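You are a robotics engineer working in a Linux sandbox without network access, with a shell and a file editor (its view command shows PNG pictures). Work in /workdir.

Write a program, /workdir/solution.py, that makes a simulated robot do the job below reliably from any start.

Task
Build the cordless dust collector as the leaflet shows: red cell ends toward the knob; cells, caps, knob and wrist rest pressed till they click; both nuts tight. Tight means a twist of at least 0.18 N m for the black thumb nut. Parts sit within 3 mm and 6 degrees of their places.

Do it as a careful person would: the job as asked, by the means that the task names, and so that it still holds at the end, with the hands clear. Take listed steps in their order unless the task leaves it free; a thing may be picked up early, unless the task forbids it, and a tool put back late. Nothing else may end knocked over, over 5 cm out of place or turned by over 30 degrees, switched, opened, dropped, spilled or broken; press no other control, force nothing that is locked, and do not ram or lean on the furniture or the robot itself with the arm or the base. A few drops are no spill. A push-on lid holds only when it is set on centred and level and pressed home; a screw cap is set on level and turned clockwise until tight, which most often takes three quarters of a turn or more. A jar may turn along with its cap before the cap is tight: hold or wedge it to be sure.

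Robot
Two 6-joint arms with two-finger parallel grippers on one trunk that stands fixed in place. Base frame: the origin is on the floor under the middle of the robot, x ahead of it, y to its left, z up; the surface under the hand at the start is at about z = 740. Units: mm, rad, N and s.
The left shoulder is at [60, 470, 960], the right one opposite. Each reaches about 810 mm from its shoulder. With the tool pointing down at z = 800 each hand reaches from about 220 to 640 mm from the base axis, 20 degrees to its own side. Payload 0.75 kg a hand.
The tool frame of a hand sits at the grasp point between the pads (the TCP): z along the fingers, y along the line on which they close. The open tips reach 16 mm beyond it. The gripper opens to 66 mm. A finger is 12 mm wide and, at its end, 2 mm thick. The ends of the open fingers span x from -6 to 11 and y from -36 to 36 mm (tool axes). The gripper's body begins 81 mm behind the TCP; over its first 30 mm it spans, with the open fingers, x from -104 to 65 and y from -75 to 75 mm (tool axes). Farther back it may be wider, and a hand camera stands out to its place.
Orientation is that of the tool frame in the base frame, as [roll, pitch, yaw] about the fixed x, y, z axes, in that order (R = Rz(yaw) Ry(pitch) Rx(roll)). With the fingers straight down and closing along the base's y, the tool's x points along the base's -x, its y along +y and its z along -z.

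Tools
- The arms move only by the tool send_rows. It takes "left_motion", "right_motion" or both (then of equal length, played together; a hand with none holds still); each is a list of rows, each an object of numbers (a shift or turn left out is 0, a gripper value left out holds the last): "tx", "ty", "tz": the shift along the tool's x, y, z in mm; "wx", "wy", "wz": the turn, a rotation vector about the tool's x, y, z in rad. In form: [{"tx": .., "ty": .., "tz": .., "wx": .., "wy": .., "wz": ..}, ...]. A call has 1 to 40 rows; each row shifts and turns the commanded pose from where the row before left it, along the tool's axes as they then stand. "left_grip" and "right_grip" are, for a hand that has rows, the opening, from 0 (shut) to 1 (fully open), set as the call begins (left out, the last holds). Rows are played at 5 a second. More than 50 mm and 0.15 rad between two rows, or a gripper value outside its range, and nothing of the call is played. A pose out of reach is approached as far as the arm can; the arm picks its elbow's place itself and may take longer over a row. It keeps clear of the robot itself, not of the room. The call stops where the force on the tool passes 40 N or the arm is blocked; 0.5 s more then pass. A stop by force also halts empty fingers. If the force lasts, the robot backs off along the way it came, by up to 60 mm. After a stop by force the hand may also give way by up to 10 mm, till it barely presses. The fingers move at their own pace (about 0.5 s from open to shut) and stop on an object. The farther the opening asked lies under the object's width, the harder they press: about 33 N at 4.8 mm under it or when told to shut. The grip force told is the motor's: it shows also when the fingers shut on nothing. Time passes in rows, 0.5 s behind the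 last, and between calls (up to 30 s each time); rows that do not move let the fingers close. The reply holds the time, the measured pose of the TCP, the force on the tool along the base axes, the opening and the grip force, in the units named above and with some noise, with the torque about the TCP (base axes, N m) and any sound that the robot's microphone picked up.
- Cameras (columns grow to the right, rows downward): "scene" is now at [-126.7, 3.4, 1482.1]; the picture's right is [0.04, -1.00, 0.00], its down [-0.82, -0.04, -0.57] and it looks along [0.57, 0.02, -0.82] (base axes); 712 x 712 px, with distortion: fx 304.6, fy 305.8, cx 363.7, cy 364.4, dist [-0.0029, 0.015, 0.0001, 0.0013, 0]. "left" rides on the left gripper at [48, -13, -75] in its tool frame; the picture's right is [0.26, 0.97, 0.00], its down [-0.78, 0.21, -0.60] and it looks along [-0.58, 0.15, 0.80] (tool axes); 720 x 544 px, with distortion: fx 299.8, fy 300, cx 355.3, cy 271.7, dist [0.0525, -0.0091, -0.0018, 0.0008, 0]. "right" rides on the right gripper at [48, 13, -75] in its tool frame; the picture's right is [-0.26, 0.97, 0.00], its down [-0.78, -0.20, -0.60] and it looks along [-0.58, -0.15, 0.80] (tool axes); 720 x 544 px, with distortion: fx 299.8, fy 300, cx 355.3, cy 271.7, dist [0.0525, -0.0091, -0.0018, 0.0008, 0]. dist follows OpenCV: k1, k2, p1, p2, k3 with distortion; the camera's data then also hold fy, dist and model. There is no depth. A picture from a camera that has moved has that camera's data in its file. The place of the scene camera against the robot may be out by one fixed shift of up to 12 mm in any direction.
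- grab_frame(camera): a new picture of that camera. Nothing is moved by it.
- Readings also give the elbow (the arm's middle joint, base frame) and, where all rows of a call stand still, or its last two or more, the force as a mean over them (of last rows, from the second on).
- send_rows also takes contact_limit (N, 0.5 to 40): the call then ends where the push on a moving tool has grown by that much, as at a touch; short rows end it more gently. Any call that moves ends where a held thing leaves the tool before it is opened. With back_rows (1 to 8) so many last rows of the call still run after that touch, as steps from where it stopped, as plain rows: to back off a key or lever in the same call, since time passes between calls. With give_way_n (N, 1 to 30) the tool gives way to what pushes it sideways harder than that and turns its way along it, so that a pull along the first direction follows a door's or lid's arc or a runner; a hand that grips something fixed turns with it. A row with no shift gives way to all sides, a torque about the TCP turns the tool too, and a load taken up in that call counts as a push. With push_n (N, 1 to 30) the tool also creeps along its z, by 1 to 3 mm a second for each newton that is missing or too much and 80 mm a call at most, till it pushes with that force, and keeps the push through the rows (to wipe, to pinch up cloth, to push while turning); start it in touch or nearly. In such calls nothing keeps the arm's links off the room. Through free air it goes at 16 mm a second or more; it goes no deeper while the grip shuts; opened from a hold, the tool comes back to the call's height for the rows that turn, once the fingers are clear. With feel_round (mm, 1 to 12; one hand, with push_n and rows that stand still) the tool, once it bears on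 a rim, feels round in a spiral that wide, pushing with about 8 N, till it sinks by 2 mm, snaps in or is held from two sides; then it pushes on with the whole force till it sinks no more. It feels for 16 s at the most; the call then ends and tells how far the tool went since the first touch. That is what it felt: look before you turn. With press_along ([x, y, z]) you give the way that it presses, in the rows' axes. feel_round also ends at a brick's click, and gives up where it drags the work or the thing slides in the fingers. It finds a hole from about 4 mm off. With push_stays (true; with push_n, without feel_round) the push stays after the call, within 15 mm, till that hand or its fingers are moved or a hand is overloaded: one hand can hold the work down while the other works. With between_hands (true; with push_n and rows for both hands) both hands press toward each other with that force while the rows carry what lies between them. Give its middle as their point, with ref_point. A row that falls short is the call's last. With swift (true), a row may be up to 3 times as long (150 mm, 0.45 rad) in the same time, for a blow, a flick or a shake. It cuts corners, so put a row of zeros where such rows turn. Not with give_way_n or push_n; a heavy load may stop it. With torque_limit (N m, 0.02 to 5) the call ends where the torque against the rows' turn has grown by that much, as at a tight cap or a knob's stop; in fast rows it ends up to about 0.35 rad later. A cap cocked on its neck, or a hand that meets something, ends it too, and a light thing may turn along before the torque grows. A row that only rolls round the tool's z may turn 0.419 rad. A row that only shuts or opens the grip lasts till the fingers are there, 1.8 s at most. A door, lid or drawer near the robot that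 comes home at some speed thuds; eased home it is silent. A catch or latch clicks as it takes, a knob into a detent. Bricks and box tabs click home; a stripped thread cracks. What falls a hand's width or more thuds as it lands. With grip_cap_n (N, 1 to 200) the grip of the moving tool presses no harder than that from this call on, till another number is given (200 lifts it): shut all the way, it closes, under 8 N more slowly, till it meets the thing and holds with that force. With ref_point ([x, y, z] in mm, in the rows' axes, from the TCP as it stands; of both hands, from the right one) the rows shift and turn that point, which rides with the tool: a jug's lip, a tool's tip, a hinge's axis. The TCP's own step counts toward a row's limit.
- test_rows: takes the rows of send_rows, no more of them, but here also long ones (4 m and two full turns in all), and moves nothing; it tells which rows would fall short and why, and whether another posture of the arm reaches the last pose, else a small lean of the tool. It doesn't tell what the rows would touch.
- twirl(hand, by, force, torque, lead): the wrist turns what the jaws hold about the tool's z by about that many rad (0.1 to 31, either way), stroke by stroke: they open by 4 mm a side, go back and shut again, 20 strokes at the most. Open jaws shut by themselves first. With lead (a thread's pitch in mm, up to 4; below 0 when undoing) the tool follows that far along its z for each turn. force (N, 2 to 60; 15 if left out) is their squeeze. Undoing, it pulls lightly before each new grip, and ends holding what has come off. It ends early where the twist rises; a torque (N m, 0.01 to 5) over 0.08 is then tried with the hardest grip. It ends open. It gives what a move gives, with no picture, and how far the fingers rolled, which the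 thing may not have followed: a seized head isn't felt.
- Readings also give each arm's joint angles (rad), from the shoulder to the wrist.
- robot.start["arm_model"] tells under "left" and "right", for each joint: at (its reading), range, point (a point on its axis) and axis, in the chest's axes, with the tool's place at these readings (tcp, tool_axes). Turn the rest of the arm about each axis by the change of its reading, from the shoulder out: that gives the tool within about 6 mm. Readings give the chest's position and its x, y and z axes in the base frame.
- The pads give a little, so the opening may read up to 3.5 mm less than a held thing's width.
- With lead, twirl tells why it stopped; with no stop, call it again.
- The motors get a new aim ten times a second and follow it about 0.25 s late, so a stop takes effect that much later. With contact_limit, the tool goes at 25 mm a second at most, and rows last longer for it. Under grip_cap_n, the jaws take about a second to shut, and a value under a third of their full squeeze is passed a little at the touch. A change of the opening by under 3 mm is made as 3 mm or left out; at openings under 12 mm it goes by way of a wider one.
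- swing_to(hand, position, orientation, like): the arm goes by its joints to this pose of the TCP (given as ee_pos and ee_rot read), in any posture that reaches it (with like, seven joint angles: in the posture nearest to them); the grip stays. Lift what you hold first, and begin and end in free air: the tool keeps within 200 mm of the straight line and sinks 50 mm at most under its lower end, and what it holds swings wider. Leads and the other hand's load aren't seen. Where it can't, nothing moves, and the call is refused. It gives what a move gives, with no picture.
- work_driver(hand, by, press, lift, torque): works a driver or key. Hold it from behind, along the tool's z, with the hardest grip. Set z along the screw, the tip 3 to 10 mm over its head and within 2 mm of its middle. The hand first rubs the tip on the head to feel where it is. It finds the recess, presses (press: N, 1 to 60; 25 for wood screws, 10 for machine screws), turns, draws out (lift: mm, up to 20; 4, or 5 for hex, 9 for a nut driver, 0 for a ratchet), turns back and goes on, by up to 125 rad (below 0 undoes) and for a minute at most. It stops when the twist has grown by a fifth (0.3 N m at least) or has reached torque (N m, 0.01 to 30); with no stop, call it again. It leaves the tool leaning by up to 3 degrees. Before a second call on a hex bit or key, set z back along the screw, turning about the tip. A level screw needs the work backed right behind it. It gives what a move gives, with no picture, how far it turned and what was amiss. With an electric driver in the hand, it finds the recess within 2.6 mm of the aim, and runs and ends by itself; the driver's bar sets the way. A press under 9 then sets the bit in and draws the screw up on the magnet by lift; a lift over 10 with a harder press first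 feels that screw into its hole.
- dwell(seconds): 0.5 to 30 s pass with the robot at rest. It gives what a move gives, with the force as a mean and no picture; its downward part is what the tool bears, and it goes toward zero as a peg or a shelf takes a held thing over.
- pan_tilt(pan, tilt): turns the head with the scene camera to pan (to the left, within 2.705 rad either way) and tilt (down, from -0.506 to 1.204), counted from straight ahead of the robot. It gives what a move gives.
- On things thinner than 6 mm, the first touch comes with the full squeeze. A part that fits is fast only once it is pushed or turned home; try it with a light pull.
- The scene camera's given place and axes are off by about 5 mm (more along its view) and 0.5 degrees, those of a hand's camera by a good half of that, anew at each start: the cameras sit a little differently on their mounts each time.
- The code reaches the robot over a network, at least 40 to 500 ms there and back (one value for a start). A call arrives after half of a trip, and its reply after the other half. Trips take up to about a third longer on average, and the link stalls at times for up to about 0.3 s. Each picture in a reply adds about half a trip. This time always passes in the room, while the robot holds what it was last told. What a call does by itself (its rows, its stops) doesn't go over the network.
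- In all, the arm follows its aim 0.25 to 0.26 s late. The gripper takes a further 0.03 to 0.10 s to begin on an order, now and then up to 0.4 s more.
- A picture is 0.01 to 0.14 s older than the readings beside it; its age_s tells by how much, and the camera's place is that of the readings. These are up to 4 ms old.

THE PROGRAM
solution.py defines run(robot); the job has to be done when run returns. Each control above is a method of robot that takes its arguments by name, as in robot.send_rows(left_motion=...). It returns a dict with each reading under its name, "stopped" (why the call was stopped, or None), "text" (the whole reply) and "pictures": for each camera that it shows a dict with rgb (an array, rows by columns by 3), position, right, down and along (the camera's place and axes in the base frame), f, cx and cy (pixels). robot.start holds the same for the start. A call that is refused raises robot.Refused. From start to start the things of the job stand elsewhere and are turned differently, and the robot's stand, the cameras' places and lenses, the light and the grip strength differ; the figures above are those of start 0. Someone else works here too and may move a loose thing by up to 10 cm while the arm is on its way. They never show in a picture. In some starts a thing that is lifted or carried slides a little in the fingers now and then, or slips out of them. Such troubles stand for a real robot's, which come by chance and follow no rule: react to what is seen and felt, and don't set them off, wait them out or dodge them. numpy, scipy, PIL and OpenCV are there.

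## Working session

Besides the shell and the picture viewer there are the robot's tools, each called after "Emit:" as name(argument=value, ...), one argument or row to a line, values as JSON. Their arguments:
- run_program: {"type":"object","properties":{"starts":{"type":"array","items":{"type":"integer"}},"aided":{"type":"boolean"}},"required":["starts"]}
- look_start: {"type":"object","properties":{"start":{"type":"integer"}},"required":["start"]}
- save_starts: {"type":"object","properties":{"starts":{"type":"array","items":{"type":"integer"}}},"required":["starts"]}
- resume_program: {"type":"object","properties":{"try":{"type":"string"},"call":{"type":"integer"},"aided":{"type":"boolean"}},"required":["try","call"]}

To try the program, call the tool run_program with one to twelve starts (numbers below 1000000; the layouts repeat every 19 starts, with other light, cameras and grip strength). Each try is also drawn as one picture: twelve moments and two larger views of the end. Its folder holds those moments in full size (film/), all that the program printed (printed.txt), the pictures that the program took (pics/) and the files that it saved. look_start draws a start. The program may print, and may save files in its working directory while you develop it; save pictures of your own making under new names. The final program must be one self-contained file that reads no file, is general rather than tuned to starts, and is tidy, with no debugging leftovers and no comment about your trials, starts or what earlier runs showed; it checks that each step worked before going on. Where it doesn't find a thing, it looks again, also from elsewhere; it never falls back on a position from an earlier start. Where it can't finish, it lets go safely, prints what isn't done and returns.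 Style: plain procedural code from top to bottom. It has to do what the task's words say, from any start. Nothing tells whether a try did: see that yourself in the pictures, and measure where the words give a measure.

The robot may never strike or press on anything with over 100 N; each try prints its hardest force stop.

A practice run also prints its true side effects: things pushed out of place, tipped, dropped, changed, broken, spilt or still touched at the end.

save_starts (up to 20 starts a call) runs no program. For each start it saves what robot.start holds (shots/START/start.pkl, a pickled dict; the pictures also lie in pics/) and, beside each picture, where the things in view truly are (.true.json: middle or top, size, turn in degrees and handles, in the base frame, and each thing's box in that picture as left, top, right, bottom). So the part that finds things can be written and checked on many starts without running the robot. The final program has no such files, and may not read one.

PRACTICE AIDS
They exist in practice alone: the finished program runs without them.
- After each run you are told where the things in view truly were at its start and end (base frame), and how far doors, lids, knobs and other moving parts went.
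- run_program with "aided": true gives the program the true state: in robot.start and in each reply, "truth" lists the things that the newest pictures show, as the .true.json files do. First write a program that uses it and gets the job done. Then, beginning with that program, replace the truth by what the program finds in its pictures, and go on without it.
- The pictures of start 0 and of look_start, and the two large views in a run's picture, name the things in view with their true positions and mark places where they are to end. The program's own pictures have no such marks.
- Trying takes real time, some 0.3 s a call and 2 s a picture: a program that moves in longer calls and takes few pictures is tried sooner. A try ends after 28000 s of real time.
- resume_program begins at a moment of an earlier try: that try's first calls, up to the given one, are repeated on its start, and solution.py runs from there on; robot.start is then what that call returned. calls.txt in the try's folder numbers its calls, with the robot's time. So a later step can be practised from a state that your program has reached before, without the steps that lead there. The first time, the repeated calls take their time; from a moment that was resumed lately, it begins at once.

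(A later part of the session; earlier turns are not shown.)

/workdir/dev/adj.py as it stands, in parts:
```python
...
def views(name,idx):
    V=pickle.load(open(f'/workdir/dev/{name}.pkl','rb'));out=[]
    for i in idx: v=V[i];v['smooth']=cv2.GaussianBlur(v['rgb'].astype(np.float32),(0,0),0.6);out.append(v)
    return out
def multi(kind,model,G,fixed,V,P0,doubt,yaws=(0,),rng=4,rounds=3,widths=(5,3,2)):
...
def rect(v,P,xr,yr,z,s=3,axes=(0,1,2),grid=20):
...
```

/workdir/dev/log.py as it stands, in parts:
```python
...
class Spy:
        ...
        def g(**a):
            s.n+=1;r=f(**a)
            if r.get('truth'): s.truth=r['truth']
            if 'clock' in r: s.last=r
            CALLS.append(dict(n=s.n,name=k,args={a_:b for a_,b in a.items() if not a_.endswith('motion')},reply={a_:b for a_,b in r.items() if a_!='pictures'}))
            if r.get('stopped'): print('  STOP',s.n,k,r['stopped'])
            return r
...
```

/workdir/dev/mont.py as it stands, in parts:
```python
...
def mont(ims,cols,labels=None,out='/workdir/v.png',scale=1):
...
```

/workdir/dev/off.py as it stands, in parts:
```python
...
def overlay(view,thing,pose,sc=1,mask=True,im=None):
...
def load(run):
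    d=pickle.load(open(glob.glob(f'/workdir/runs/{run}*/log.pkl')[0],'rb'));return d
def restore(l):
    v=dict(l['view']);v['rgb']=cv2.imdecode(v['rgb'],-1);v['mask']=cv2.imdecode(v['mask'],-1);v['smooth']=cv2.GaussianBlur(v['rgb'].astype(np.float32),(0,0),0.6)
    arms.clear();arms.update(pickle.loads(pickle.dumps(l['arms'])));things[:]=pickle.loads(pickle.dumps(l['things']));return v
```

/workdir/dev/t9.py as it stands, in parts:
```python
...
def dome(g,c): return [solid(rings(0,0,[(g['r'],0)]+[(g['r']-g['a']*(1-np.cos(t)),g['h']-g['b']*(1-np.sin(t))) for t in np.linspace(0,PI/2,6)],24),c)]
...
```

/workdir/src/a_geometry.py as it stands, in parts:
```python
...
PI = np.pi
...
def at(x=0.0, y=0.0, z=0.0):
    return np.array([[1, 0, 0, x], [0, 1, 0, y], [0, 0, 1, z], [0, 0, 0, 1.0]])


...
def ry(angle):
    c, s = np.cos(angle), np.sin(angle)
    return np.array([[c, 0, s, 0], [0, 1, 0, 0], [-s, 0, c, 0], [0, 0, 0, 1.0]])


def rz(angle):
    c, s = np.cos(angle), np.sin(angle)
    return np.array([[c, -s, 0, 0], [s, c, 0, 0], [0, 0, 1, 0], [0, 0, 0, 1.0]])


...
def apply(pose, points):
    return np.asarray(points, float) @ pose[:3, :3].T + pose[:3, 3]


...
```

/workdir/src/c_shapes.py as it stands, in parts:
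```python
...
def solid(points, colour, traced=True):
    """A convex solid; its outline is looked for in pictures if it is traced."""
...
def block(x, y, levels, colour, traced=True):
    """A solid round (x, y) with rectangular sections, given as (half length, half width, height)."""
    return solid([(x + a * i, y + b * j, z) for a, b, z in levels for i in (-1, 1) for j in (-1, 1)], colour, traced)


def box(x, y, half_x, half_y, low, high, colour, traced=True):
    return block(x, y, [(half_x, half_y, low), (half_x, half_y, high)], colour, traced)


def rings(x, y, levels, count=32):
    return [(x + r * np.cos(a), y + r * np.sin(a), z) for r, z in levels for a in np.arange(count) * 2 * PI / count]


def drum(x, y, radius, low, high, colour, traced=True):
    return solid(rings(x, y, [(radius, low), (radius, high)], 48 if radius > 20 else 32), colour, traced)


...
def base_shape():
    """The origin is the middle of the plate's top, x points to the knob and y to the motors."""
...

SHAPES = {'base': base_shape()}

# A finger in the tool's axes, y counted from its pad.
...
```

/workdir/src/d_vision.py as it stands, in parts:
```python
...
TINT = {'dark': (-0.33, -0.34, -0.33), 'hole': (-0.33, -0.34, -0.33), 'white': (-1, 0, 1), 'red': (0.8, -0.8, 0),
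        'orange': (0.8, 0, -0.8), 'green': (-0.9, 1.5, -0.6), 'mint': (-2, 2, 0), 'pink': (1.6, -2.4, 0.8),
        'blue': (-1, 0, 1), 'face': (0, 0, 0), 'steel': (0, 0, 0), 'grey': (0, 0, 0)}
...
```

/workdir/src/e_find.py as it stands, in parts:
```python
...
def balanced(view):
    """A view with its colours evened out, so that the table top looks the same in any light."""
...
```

View /workdir/v.png

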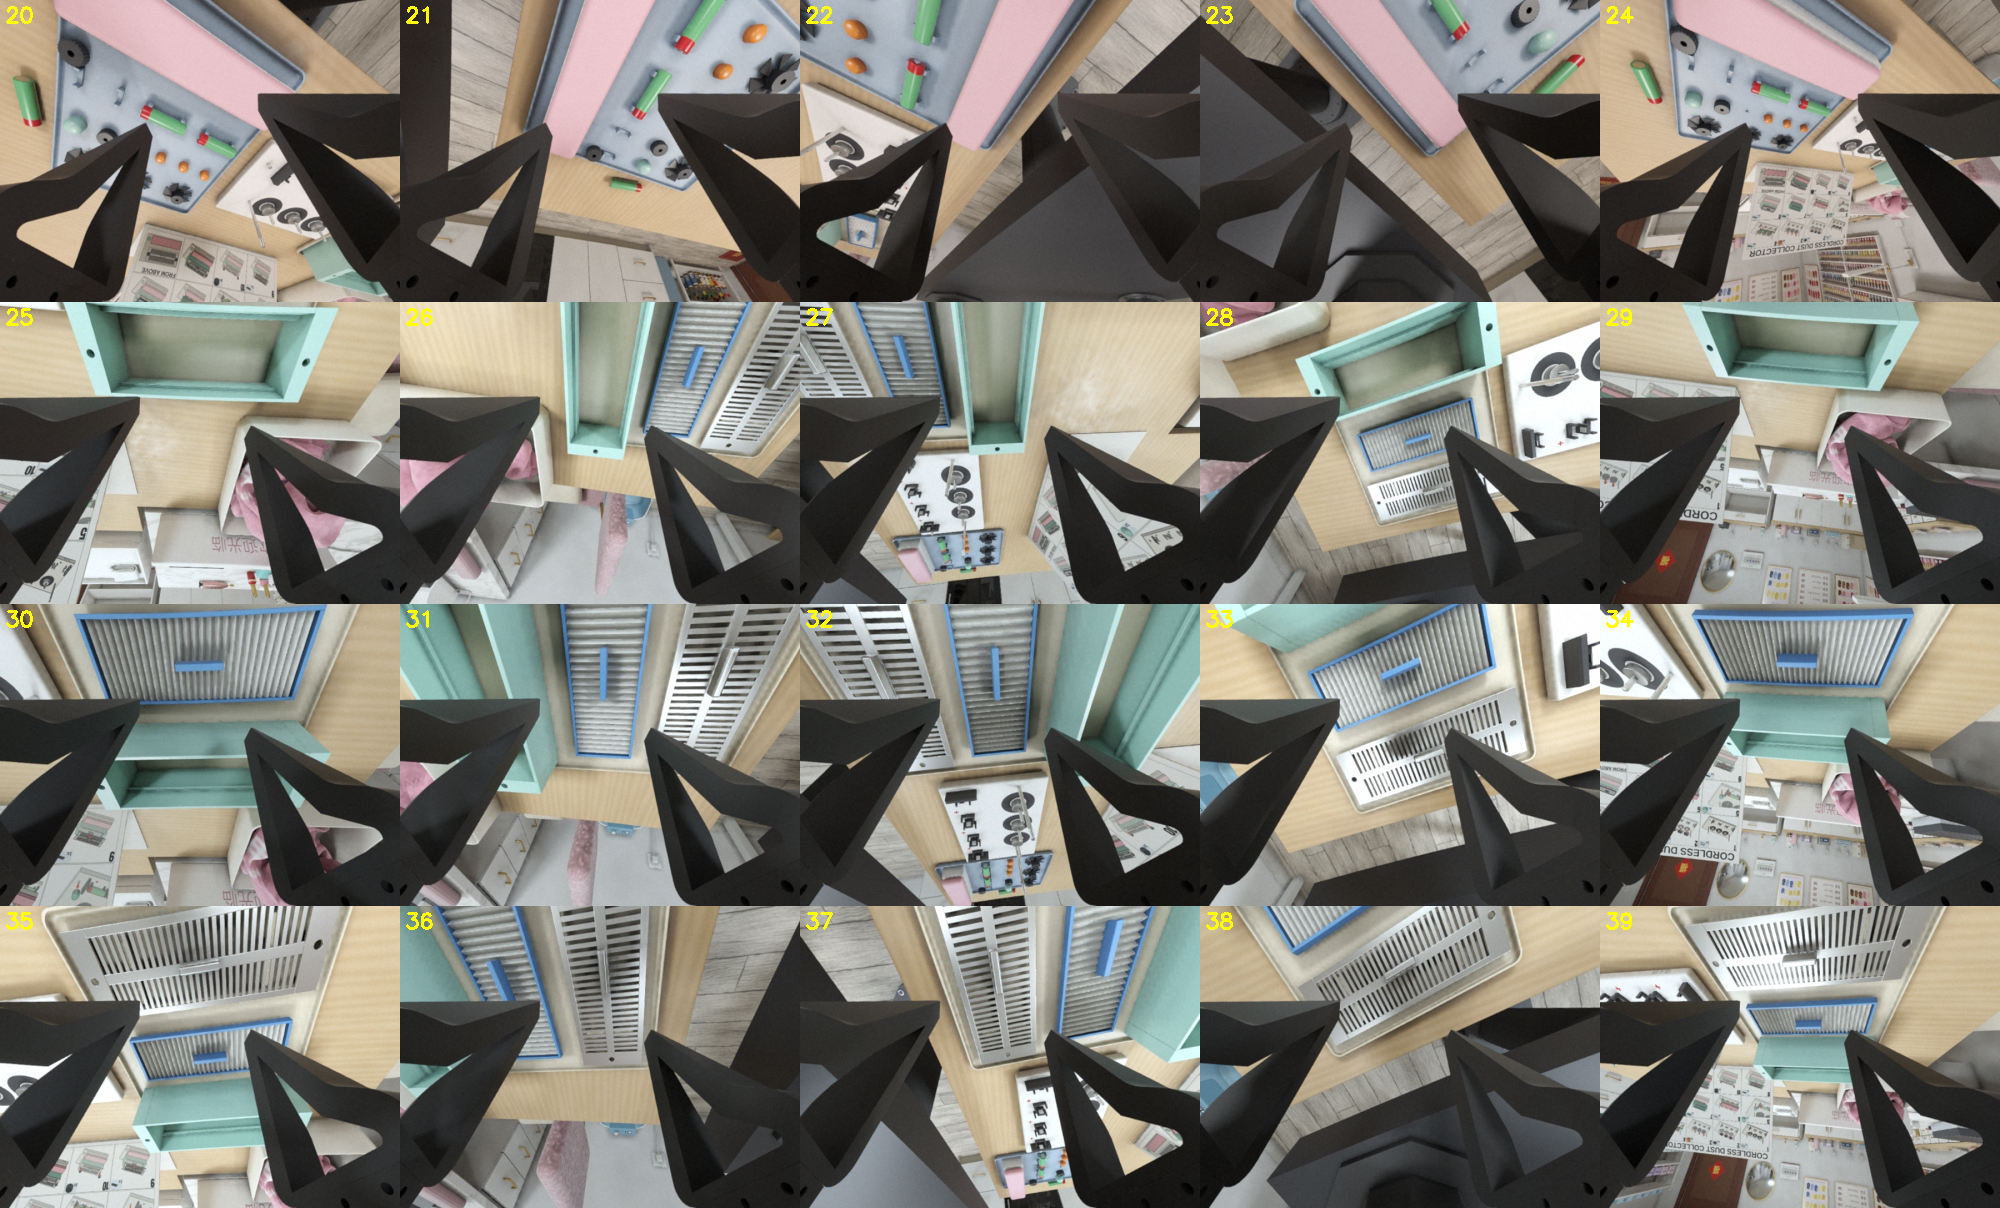

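```bash
cd /workdir/dev && cat > t11.py <<'E'
from adj import *
V=views('V19',range(40));ims=[]
D=(.7,.7,.7,.003,.003,.01)
def housing(g):
    S=[]
    for lo,hi,c in((0,71.9,'mint'),(71.9,72,'face')):
        S+=[box(0,k*(g['Y']+g['y'])/2,g['X'],(g['Y']-g['y'])/2,lo,hi,c) for k in(-1,1)]+[box(k*(g['X']+g['x'])/2,0,(g['X']-g['x'])/2,g['Y'],lo,hi,c) for k in(-1,1)]
    return S+[drum(k*g['s'],0,g['r'],72,72.05,'hole') for k in(-1,1)]
G,o=multi('housing',housing,dict(X=122,Y=42.5,x=102,y=38.3,s=112.5,r=4),[],V[25:35],at(543,372,744)@rz(np.radians(-88.3)),D)
ims+=[overlay(o[i]['view'],o[i]['thing'],o[i]['pose'],mask=False) for i in(0,3)]
def filt(g):
    h=g['h'];S=[box(0,k*(g['Y']+g['y'])/2,g['X'],(g['Y']-g['y'])/2,g['z0'],h,'blue') for k in(-1,1)]+[box(k*(g['X']+g['x'])/2,0,(g['X']-g['x'])/2,g['Y'],g['z0'],h,'blue') for k in(-1,1)]
    return S+[box(0,0,g['a'],g['b'],g['t0'],g['t'],'blue'),box(0,0,100,35,0.5,g['p'],'grey',False)]
G,o=multi('filter',filt,dict(X=101.5,Y=37,x=97.5,y=33,h=10,z0=0,a=22,b=3,t=24,t0=9,p=8),['p','t'],V[30:37],at(431,368,752)@rz(np.radians(-88.3)),D)
ims+=[overlay(o[i]['view'],o[i]['thing'],o[i]['pose'],mask=False) for i in(0,4)]
def grille(g):
    return [box(0,0,g['X'],g['Y'],g['z0'],g['h'],'steel'),box(0,0,g['a'],g['b'],g['h'],17,'grey')]+[drum(k*g['s'],0,g['r'],g['h'],g['h']+.05,'face') for k in(-1,1)]
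G,o=multi('grille',grille,dict(X=122,Y=42.5,z0=0,h=3,a=20,b=3,s=112.5,r=4),['z0'],V[31:40],at(323,365,752)@rz(np.radians(-88.3)),D)
ims+=[overlay(o[i]['view'],o[i]['thing'],o[i]['pose'],mask=False) for i in(2,4)]
mont(ims,2)
E
python3 t11.py
```

```text
housing n 2941 med 0.14 share 0.93 X=122.12(0.11), Y=42.33(0.05), x=103.10(0.09), y=38.55(0.04), s=112.52(0.14), r=3.66(0.07)
  at [542.98 372.5  742.53] [  0.05   0.09 -88.37] 10 sd [0.56 0.31 0.28 0.08 0.06 0.18]
filter n 1485 med 0.11 share 1.0 X=100.88(0.14), Y=36.97(0.06), x=96.48(1.02), y=33.70(0.07), h=11.08(0.15), z0=0.88(0.19), a=21.58(0.07), b=2.85(0.04), t0=9.08(0.23)
  at [430.42 369.05 751.81] [ -0.08   0.09 -88.4 ] 7 sd [0.25 0.32 0.12 0.06 0.05 0.09]
grille n 1263 med 0.31 share 0.86 X=123.04(0.22), Y=42.41(0.09), h=1.18(0.26), a=19.05(0.09), b=2.76(0.05), s=112.69(0.23), r=3.66(0.09)
  at [322.96 366.24 752.18] [ -0.13  -0.08 -88.36] 8 sd [0.4  0.33 0.46 0.06 0.09 0.11]
```

View /workdir/v.png

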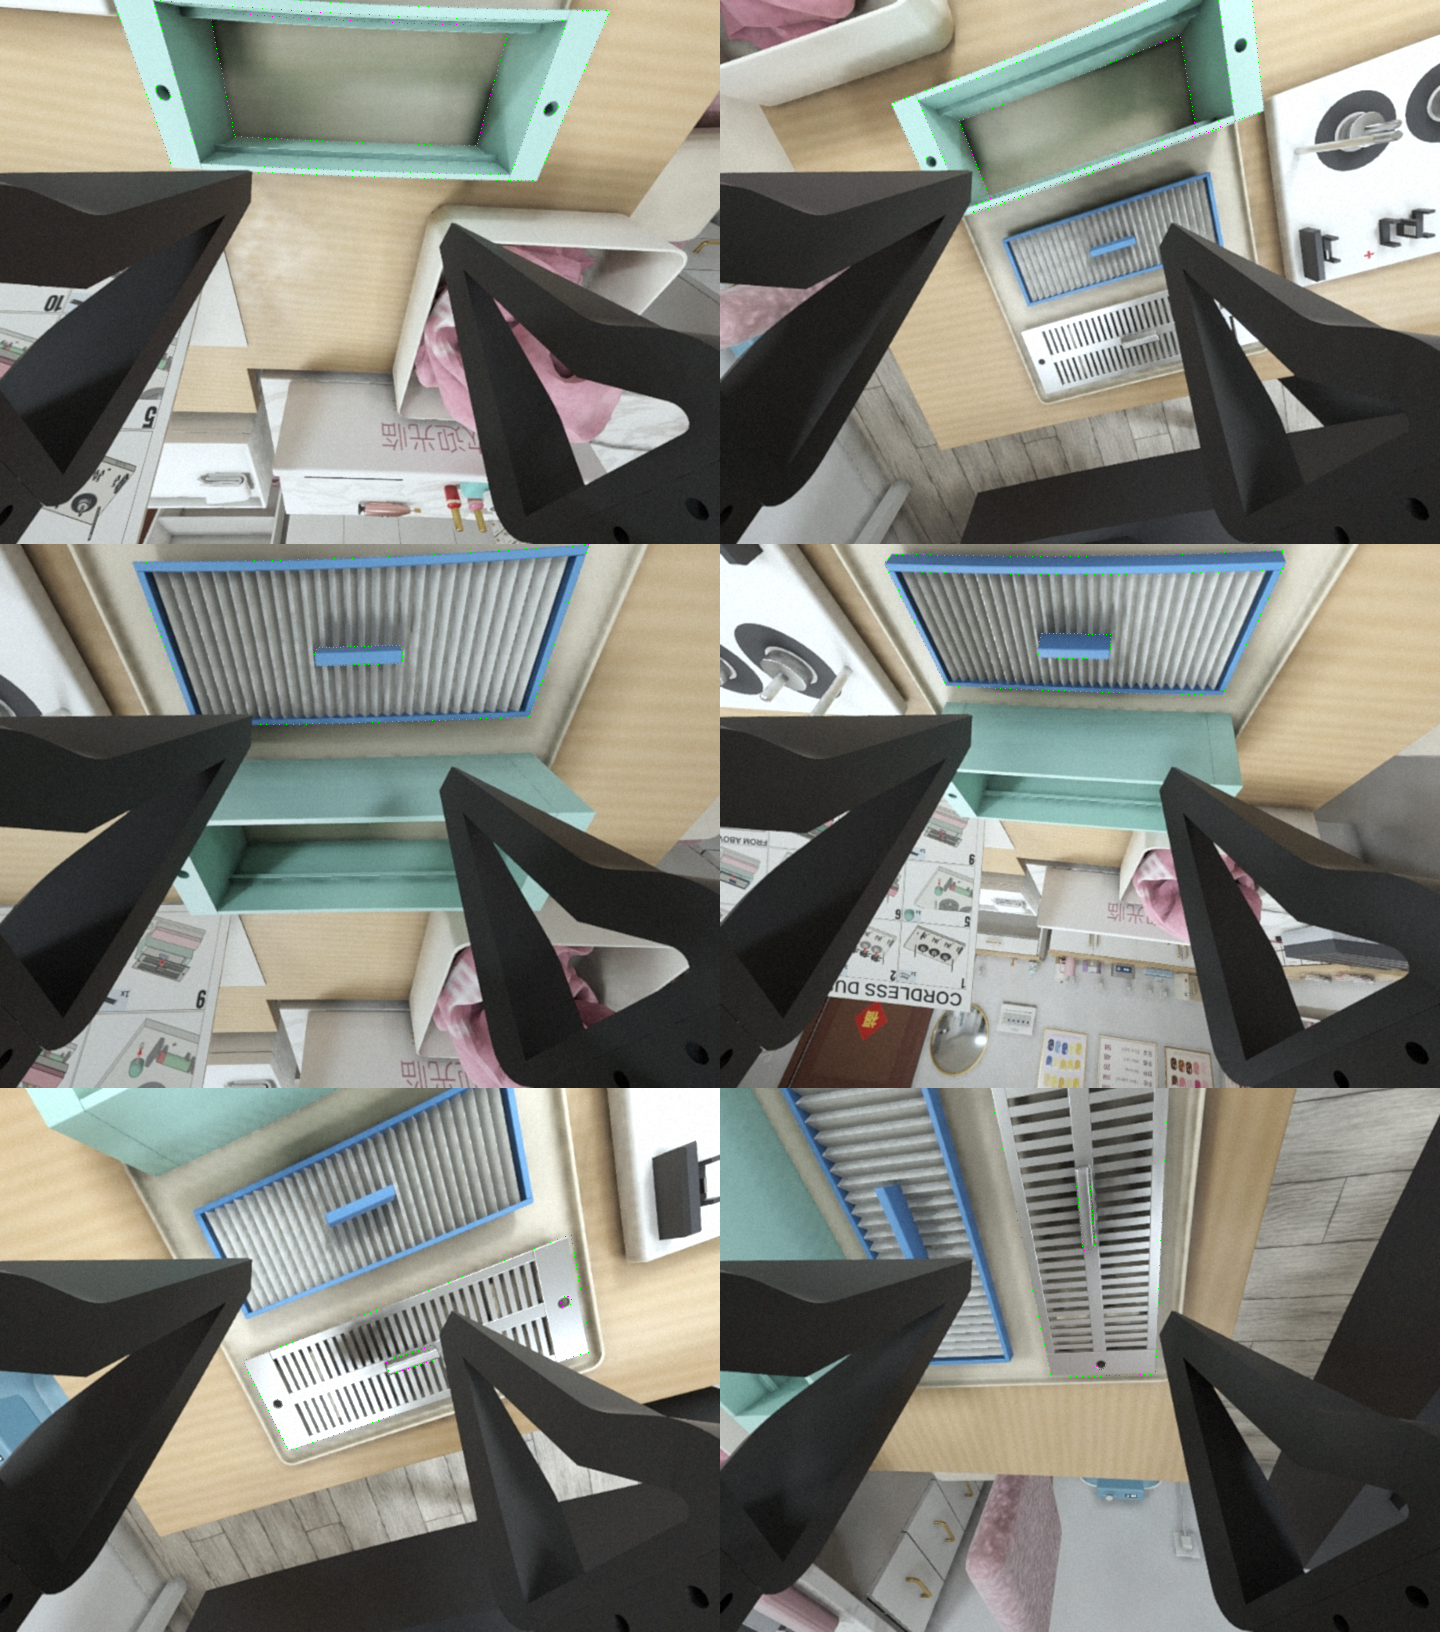

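```bash
cd /workdir/dev && cat > t12.py <<'E'
from adj import *
V=views('V19',range(40));ims=[]
D=(.7,.7,.7,.003,.003,.01)
def housing(g):
    S=[];h=g['h']
    for lo,hi,c in((g['z0'],h-.1,'mint'),(h-.1,h,'face')):
        S+=[box(0,k*(g['Y']+g['y'])/2,g['X'],(g['Y']-g['y'])/2,lo,hi,c) for k in(-1,1)]+[box(k*(g['X']+g['x'])/2,0,(g['X']-g['x'])/2,g['Y'],lo,hi,c) for k in(-1,1)]
    return S+[drum(k*g['s'],0,g['r'],h,h+.05,'hole') for k in(-1,1)]+[box(0,k*(g['l']+39)/2,103,(39-g['l'])/2,g['l0'],g['l1'],'mint') for k in(-1,1)]
G,o=multi('housing',housing,dict(X=122,Y=42.5,x=103,y=38.5,s=112.5,r=3.7,h=72,z0=0,l=35.5,l0=36,l1=40),['h'],V[25:35],at(543,372,743)@rz(np.radians(-88.3)),D)
P=at(322.96,366.24,752.18)@rz(np.radians(-88.36))
ims+=[rect(V[i],P,(-130,130),(-50,50),1.5,5,grid=1000) for i in(35,39)]
for i in(35,39):
    r=rect(V[i],P,(-130,130),(10,30),1.5,10,grid=1000).mean((0,2));x=np.arange(len(r))/10-130
    d=np.gradient(cv2.GaussianBlur(r[None],(0,0),3)[0]);from scipy.signal import find_peaks
    a=x[find_peaks(-d,height=1.5)[0]];b=x[find_peaks(d,height=1.5)[0]];print(a,b)
def rest(g):
    lv=[(g['X']-g['a']*(1-np.cos(t)),g['Y']-g['a']*(1-np.cos(t)),g['h']-g['b']*(1-np.sin(t))) for t in np.linspace(0,PI/2,4)]
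    return [box(0,0,g['U'],g['W'],g['z0'],g['m'],'grey'),block(0,0,[(g['X'],g['Y'],g['m'])]+lv,'pink')]
G,o=multi('rest',rest,dict(X=121,Y=27,a=6,b=6,h=46,m=26,U=122,W=28,z0=0),['h'],V[15:25],at(303,-247,744)@rz(np.radians(-90.3)),D)
ims+=[np.hstack([overlay(o[i]['view'],o[i]['thing'],o[i]['pose'],mask=False) for i in(-1,-3)])]
mont(ims,1)
E
python3 t12.py
```

```text
housing n 3037 med 0.13 share 0.95 X=121.90(0.13), Y=42.29(0.05), x=102.91(0.11), y=38.52(0.05), s=112.35(0.15), r=3.64(0.07), z0=0.62(0.11), l=33.90(0.07), l0=41.72(1.09), l1=45.48(1.23)
  at [542.72 372.52 742.49] [ -0.09   0.04 -88.37] 10 sd [0.57 0.36 0.33 0.08 0.05 0.19]
[-129.5  -99.7  -98.6  -92.3  -85.3  -78.4  -71.6  -63.7  -57.   -50.   -43.2  -36.2  -29.2  -22.2  -15.2   -8.3   -1.3    5.7   12.7   19.7   26.7   33.6   40.6   47.6
   54.6   61.7   68.6   70.2   73.5   75.5   82.5   89.5   96.7  122.2] [-96.2 -89.1 -82.1 -75.1 -70.4 -61.3 -54.2 -47.3 -40.3 -33.3 -26.3 -19.3 -12.3  -5.3   1.7   8.7  15.7  22.7  29.7  36.7  43.7  50.6  57.6  64.4  71.7  78.6  85.6  92.6
  98.5 100.3]
[-129.4 -123.1  -98.5  -91.1  -84.1  -77.2  -63.3  -56.3  -49.5  -42.4  -35.4  -28.4  -21.4  -14.5   -7.4   -0.4    6.5   13.6   20.6   27.5   34.6   41.5   48.6   55.6
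   62.6   69.6   76.5   83.5   90.5   97.5  123.2] [-124.8  -99.9  -95.3  -88.3  -81.4  -74.4  -67.3  -60.4  -53.4  -46.5  -39.5  -32.5  -25.6  -18.6  -11.7   -4.7    2.3    9.3   16.3   23.4   30.3   37.4   44.3   51.3
   58.3   65.2   72.3   79.2   86.1   93.2  101.   129.4]
rest n 975 med 0.17 share 0.95 X=119.93(0.32), Y=27.00(0.10), a=6.81(0.80), b=7.81(0.76), m=34.92(0.39), U=121.19(0.50), W=28.03(0.12), z0=1.23(0.50)
  at [ 303.83 -246.26  743.95] [ -0.02  -0.01 -90.42] 10 sd [0.33 0.56 0.29 0.12 0.04 0.12]
```

View /workdir/v.png

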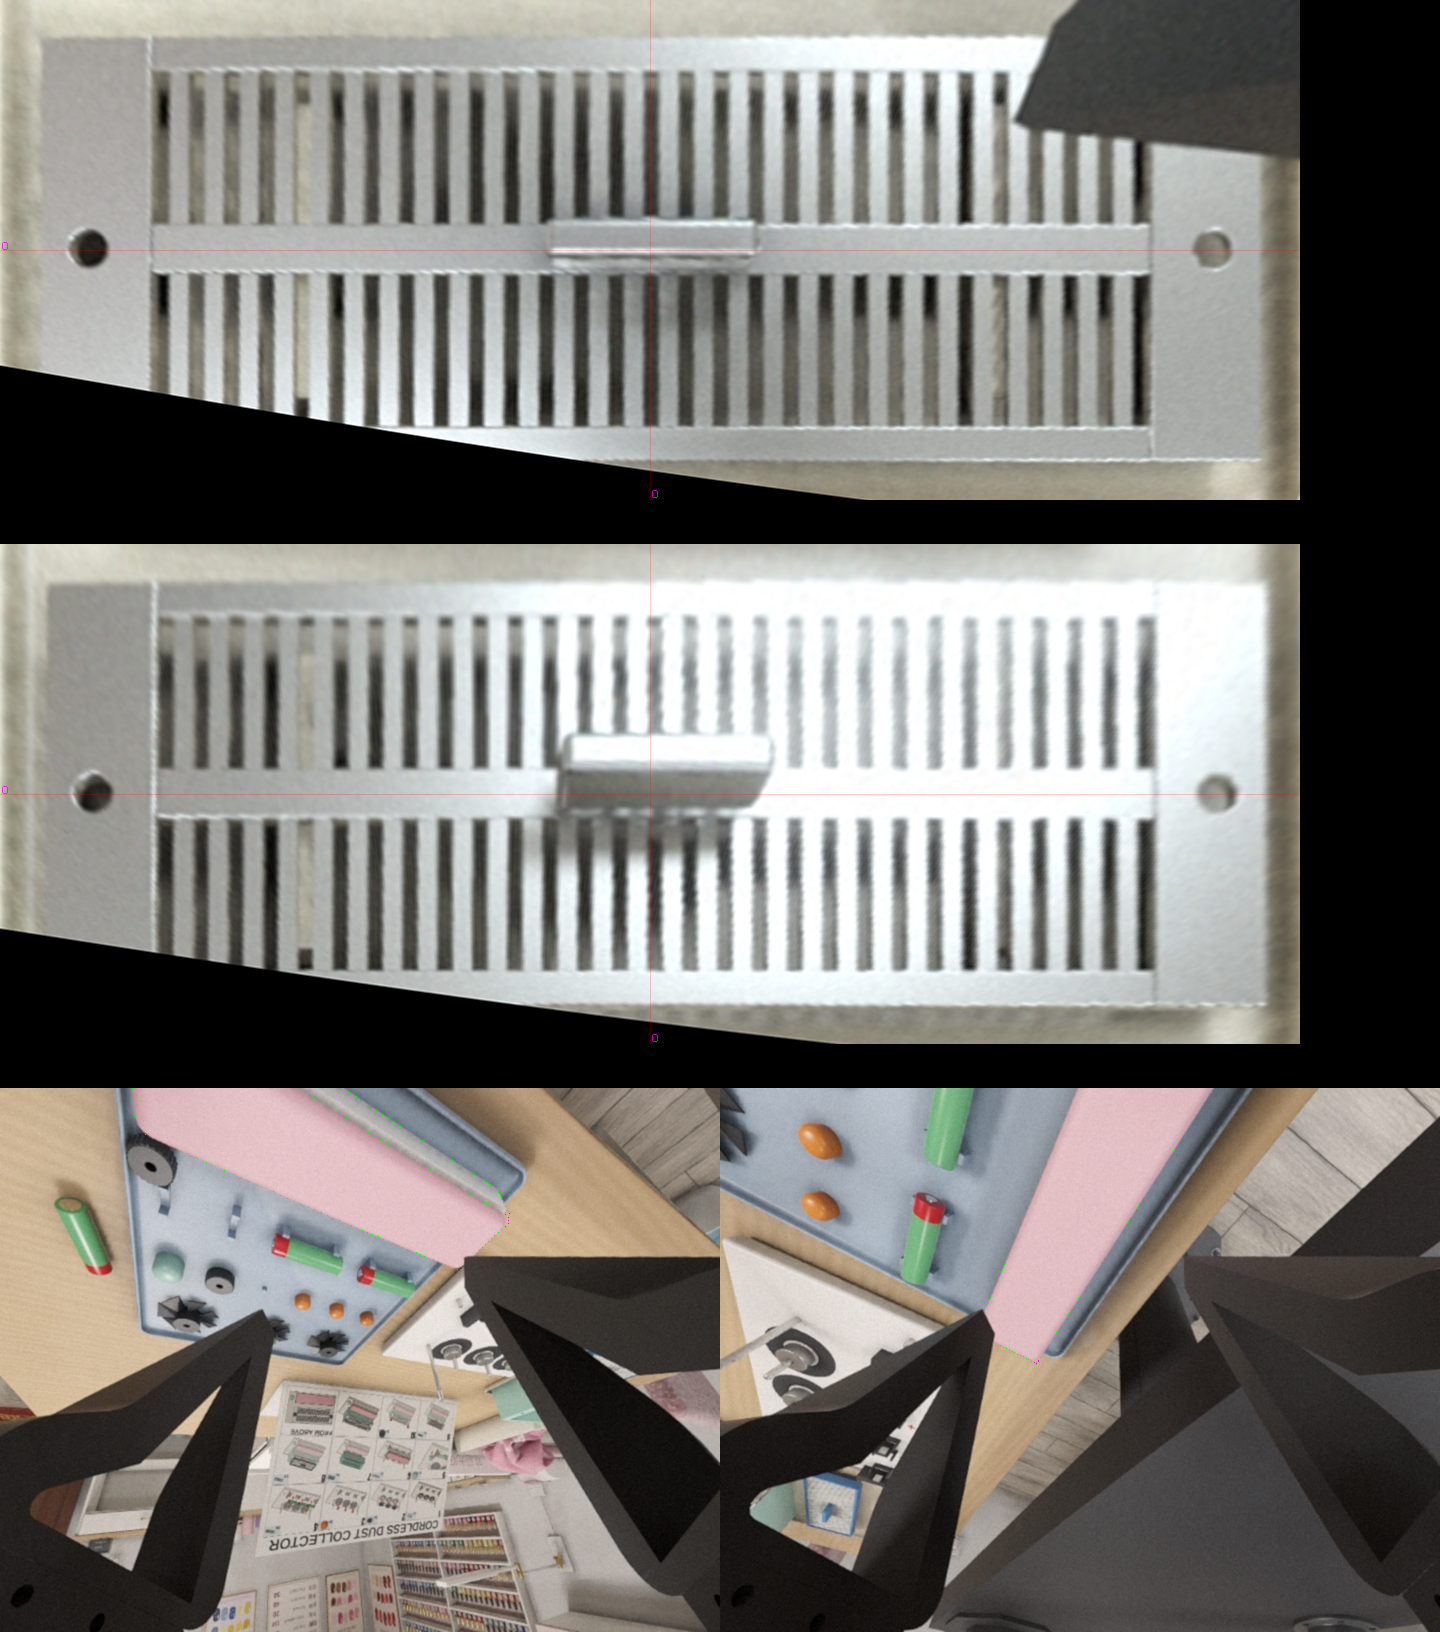

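```bash
cd /workdir && python3 - <<'E'
s=open('src/c_shapes.py').read()
s=s.replace("""SHAPES = {'base': base_shape()}
""","""def dome(radius, height, across, up, colour):
    levels = [(radius - across * (1 - np.cos(t)), height - up * (1 - np.sin(t))) for t in np.linspace(0, PI / 2, 6)]
    return [solid(rings(0, 0, [(radius, 0)] + levels, 24), colour)]


def frame(outer_x, outer_y, inner_x, inner_y, low, high, colour):
    return [piece for k in (-0.5, 0.5) for piece in
            (box(0, k * (outer_y + inner_y), outer_x, (outer_y - inner_y) / 2, low, high, colour),
             box(k * (outer_x + inner_x), 0, (outer_x - inner_x) / 2, outer_y, low, high, colour))]


BLADE = [(x, y, z - t) for x, y, z in ((12, 3.76, 8.16), (12, -3.05, -0.6), (29.2, 9.79, 5.66), (29.5, -9.79, 2.74)) for t in (0, 1)]
CUSHION = [(120 - 6.8 * (1 - np.cos(t)), 27 - 6.8 * (1 - np.cos(t)), 46 - 7.8 * (1 - np.sin(t))) for t in np.linspace(0, PI / 2, 4)]

# A part's origin is the middle of its foot; that of a cell lies on its axis, with x toward the red end.
SHAPES = {
    'base': base_shape(),
    'rotor': [drum(0, 0, 12.98, 0, 17.9, 'dark'), drum(0, 0, 13, 17.9, 18, 'face'), drum(0, 0, 3.27, 18, 18.05, 'hole')]
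             + [solid(apply(rz(k * 2 * PI / 7), BLADE), 'dark') for k in range(7)],
    'cap': dome(8.8, 14, 5.1, 5.05, 'orange'),
    'cell': [solid(apply(ry(PI / 2), rings(0, 0, [(8.2, -32.5), (8.83, -31.8), (8.83, 19.6)])), 'green'),
             solid(apply(ry(PI / 2), rings(0, 0, [(8.83, 19.6), (8.83, 30.1), (8.2, 30.8)])), 'red')],
    'knob': dome(11.9, 19.7, 6.4, 7.0, 'mint'),
    'rest': [box(0, 0, 121.5, 28, 0.5, 34.9, 'grey'), block(0, 0, [(120, 27, 34.9)] + CUSHION, 'pink')],
    'housing': frame(122, 42.3, 103, 38.5, 0.5, 71.9, 'mint') + frame(122, 42.3, 103, 38.5, 71.9, 72, 'face')
               + [piece for k in (-1, 1) for piece in (drum(112.5 * k, 0, 3.65, 72, 72.05, 'hole'), box(0, 36.4 * k, 103, 2.5, 42, 45.5, 'mint'))],
    'filter': frame(101.2, 37, 96.8, 33.7, 0.8, 11.1, 'blue') + [box(0, 0, 21.6, 2.85, 9, 24, 'blue'), box(0, 0, 100, 35, 1, 8, 'grey', False)],
    'grille': [box(0, 0, 122.3, 42.4, 0, 1.5, 'steel'), box(0, 0, 100, 4.7, 0, 1.7, 'steel'), box(0, 0, 19.3, 2.8, 1.5, 17, 'grey')]
              + [box(6.98 * k, 0, 1.45, 35.3, 1.5, 1.55, 'dark') for k in range(-14, 15)]
              + [drum(112.5 * k, 0, 3.65, 1.5, 1.55, 'face') for k in (-1, 1)],
    'nut': [drum(0, 0, 12.9, 1.9, 14, 'dark'), drum(0, 0, 3.25, 14, 14.05, 'hole')]}
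""")
open('src/c_shapes.py','w').write(s)
E
cd dev && cat > t13.py <<'E'
from adj import *
V=views('V19',range(40));ims=[]
D=(.7,.7,.7,.003,.003,.01)
def tray(g,c='tray'):
    return frame(g['X'],g['Y'],g['X']-g['t'],g['Y']-g['t'],0,g['h'],c)
TINT['tray']=(-1,0,1)
G,o=multi('tray',tray,dict(X=165,Y=143,t=4,h=12),['t'],V[0:25],at(425,-248,740),(1,1,.5,.003,.003,.02),rng=10,rounds=4,widths=(12,8,5,3))
d=load('008');v=balanced(restore(d['log'][0]));print(v['hand'])
P=at(0,0,740)
ims=[rect(v,P,(200,900),(-640,680),0,1.3,grid=100)[:,:][::1].transpose(1,0,2)[::-1]]
ims+=[np.hstack([overlay(o[i]['view'],o[i]['thing'],o[i]['pose'],mask=False) for i in(-1,-5)])]
mont(ims,1)
E
python3 t13.py
```

```text
tray n 3423 med 0.13 share 0.43 X=166.76(0.22), Y=134.07(0.15), h=12.26(0.16)
  at [ 421.44 -247.76  740.17] [ 0.23  0.08 -0.3 ] 25 sd [0.66 0.39 0.24 0.05 0.08 0.12]
None
```

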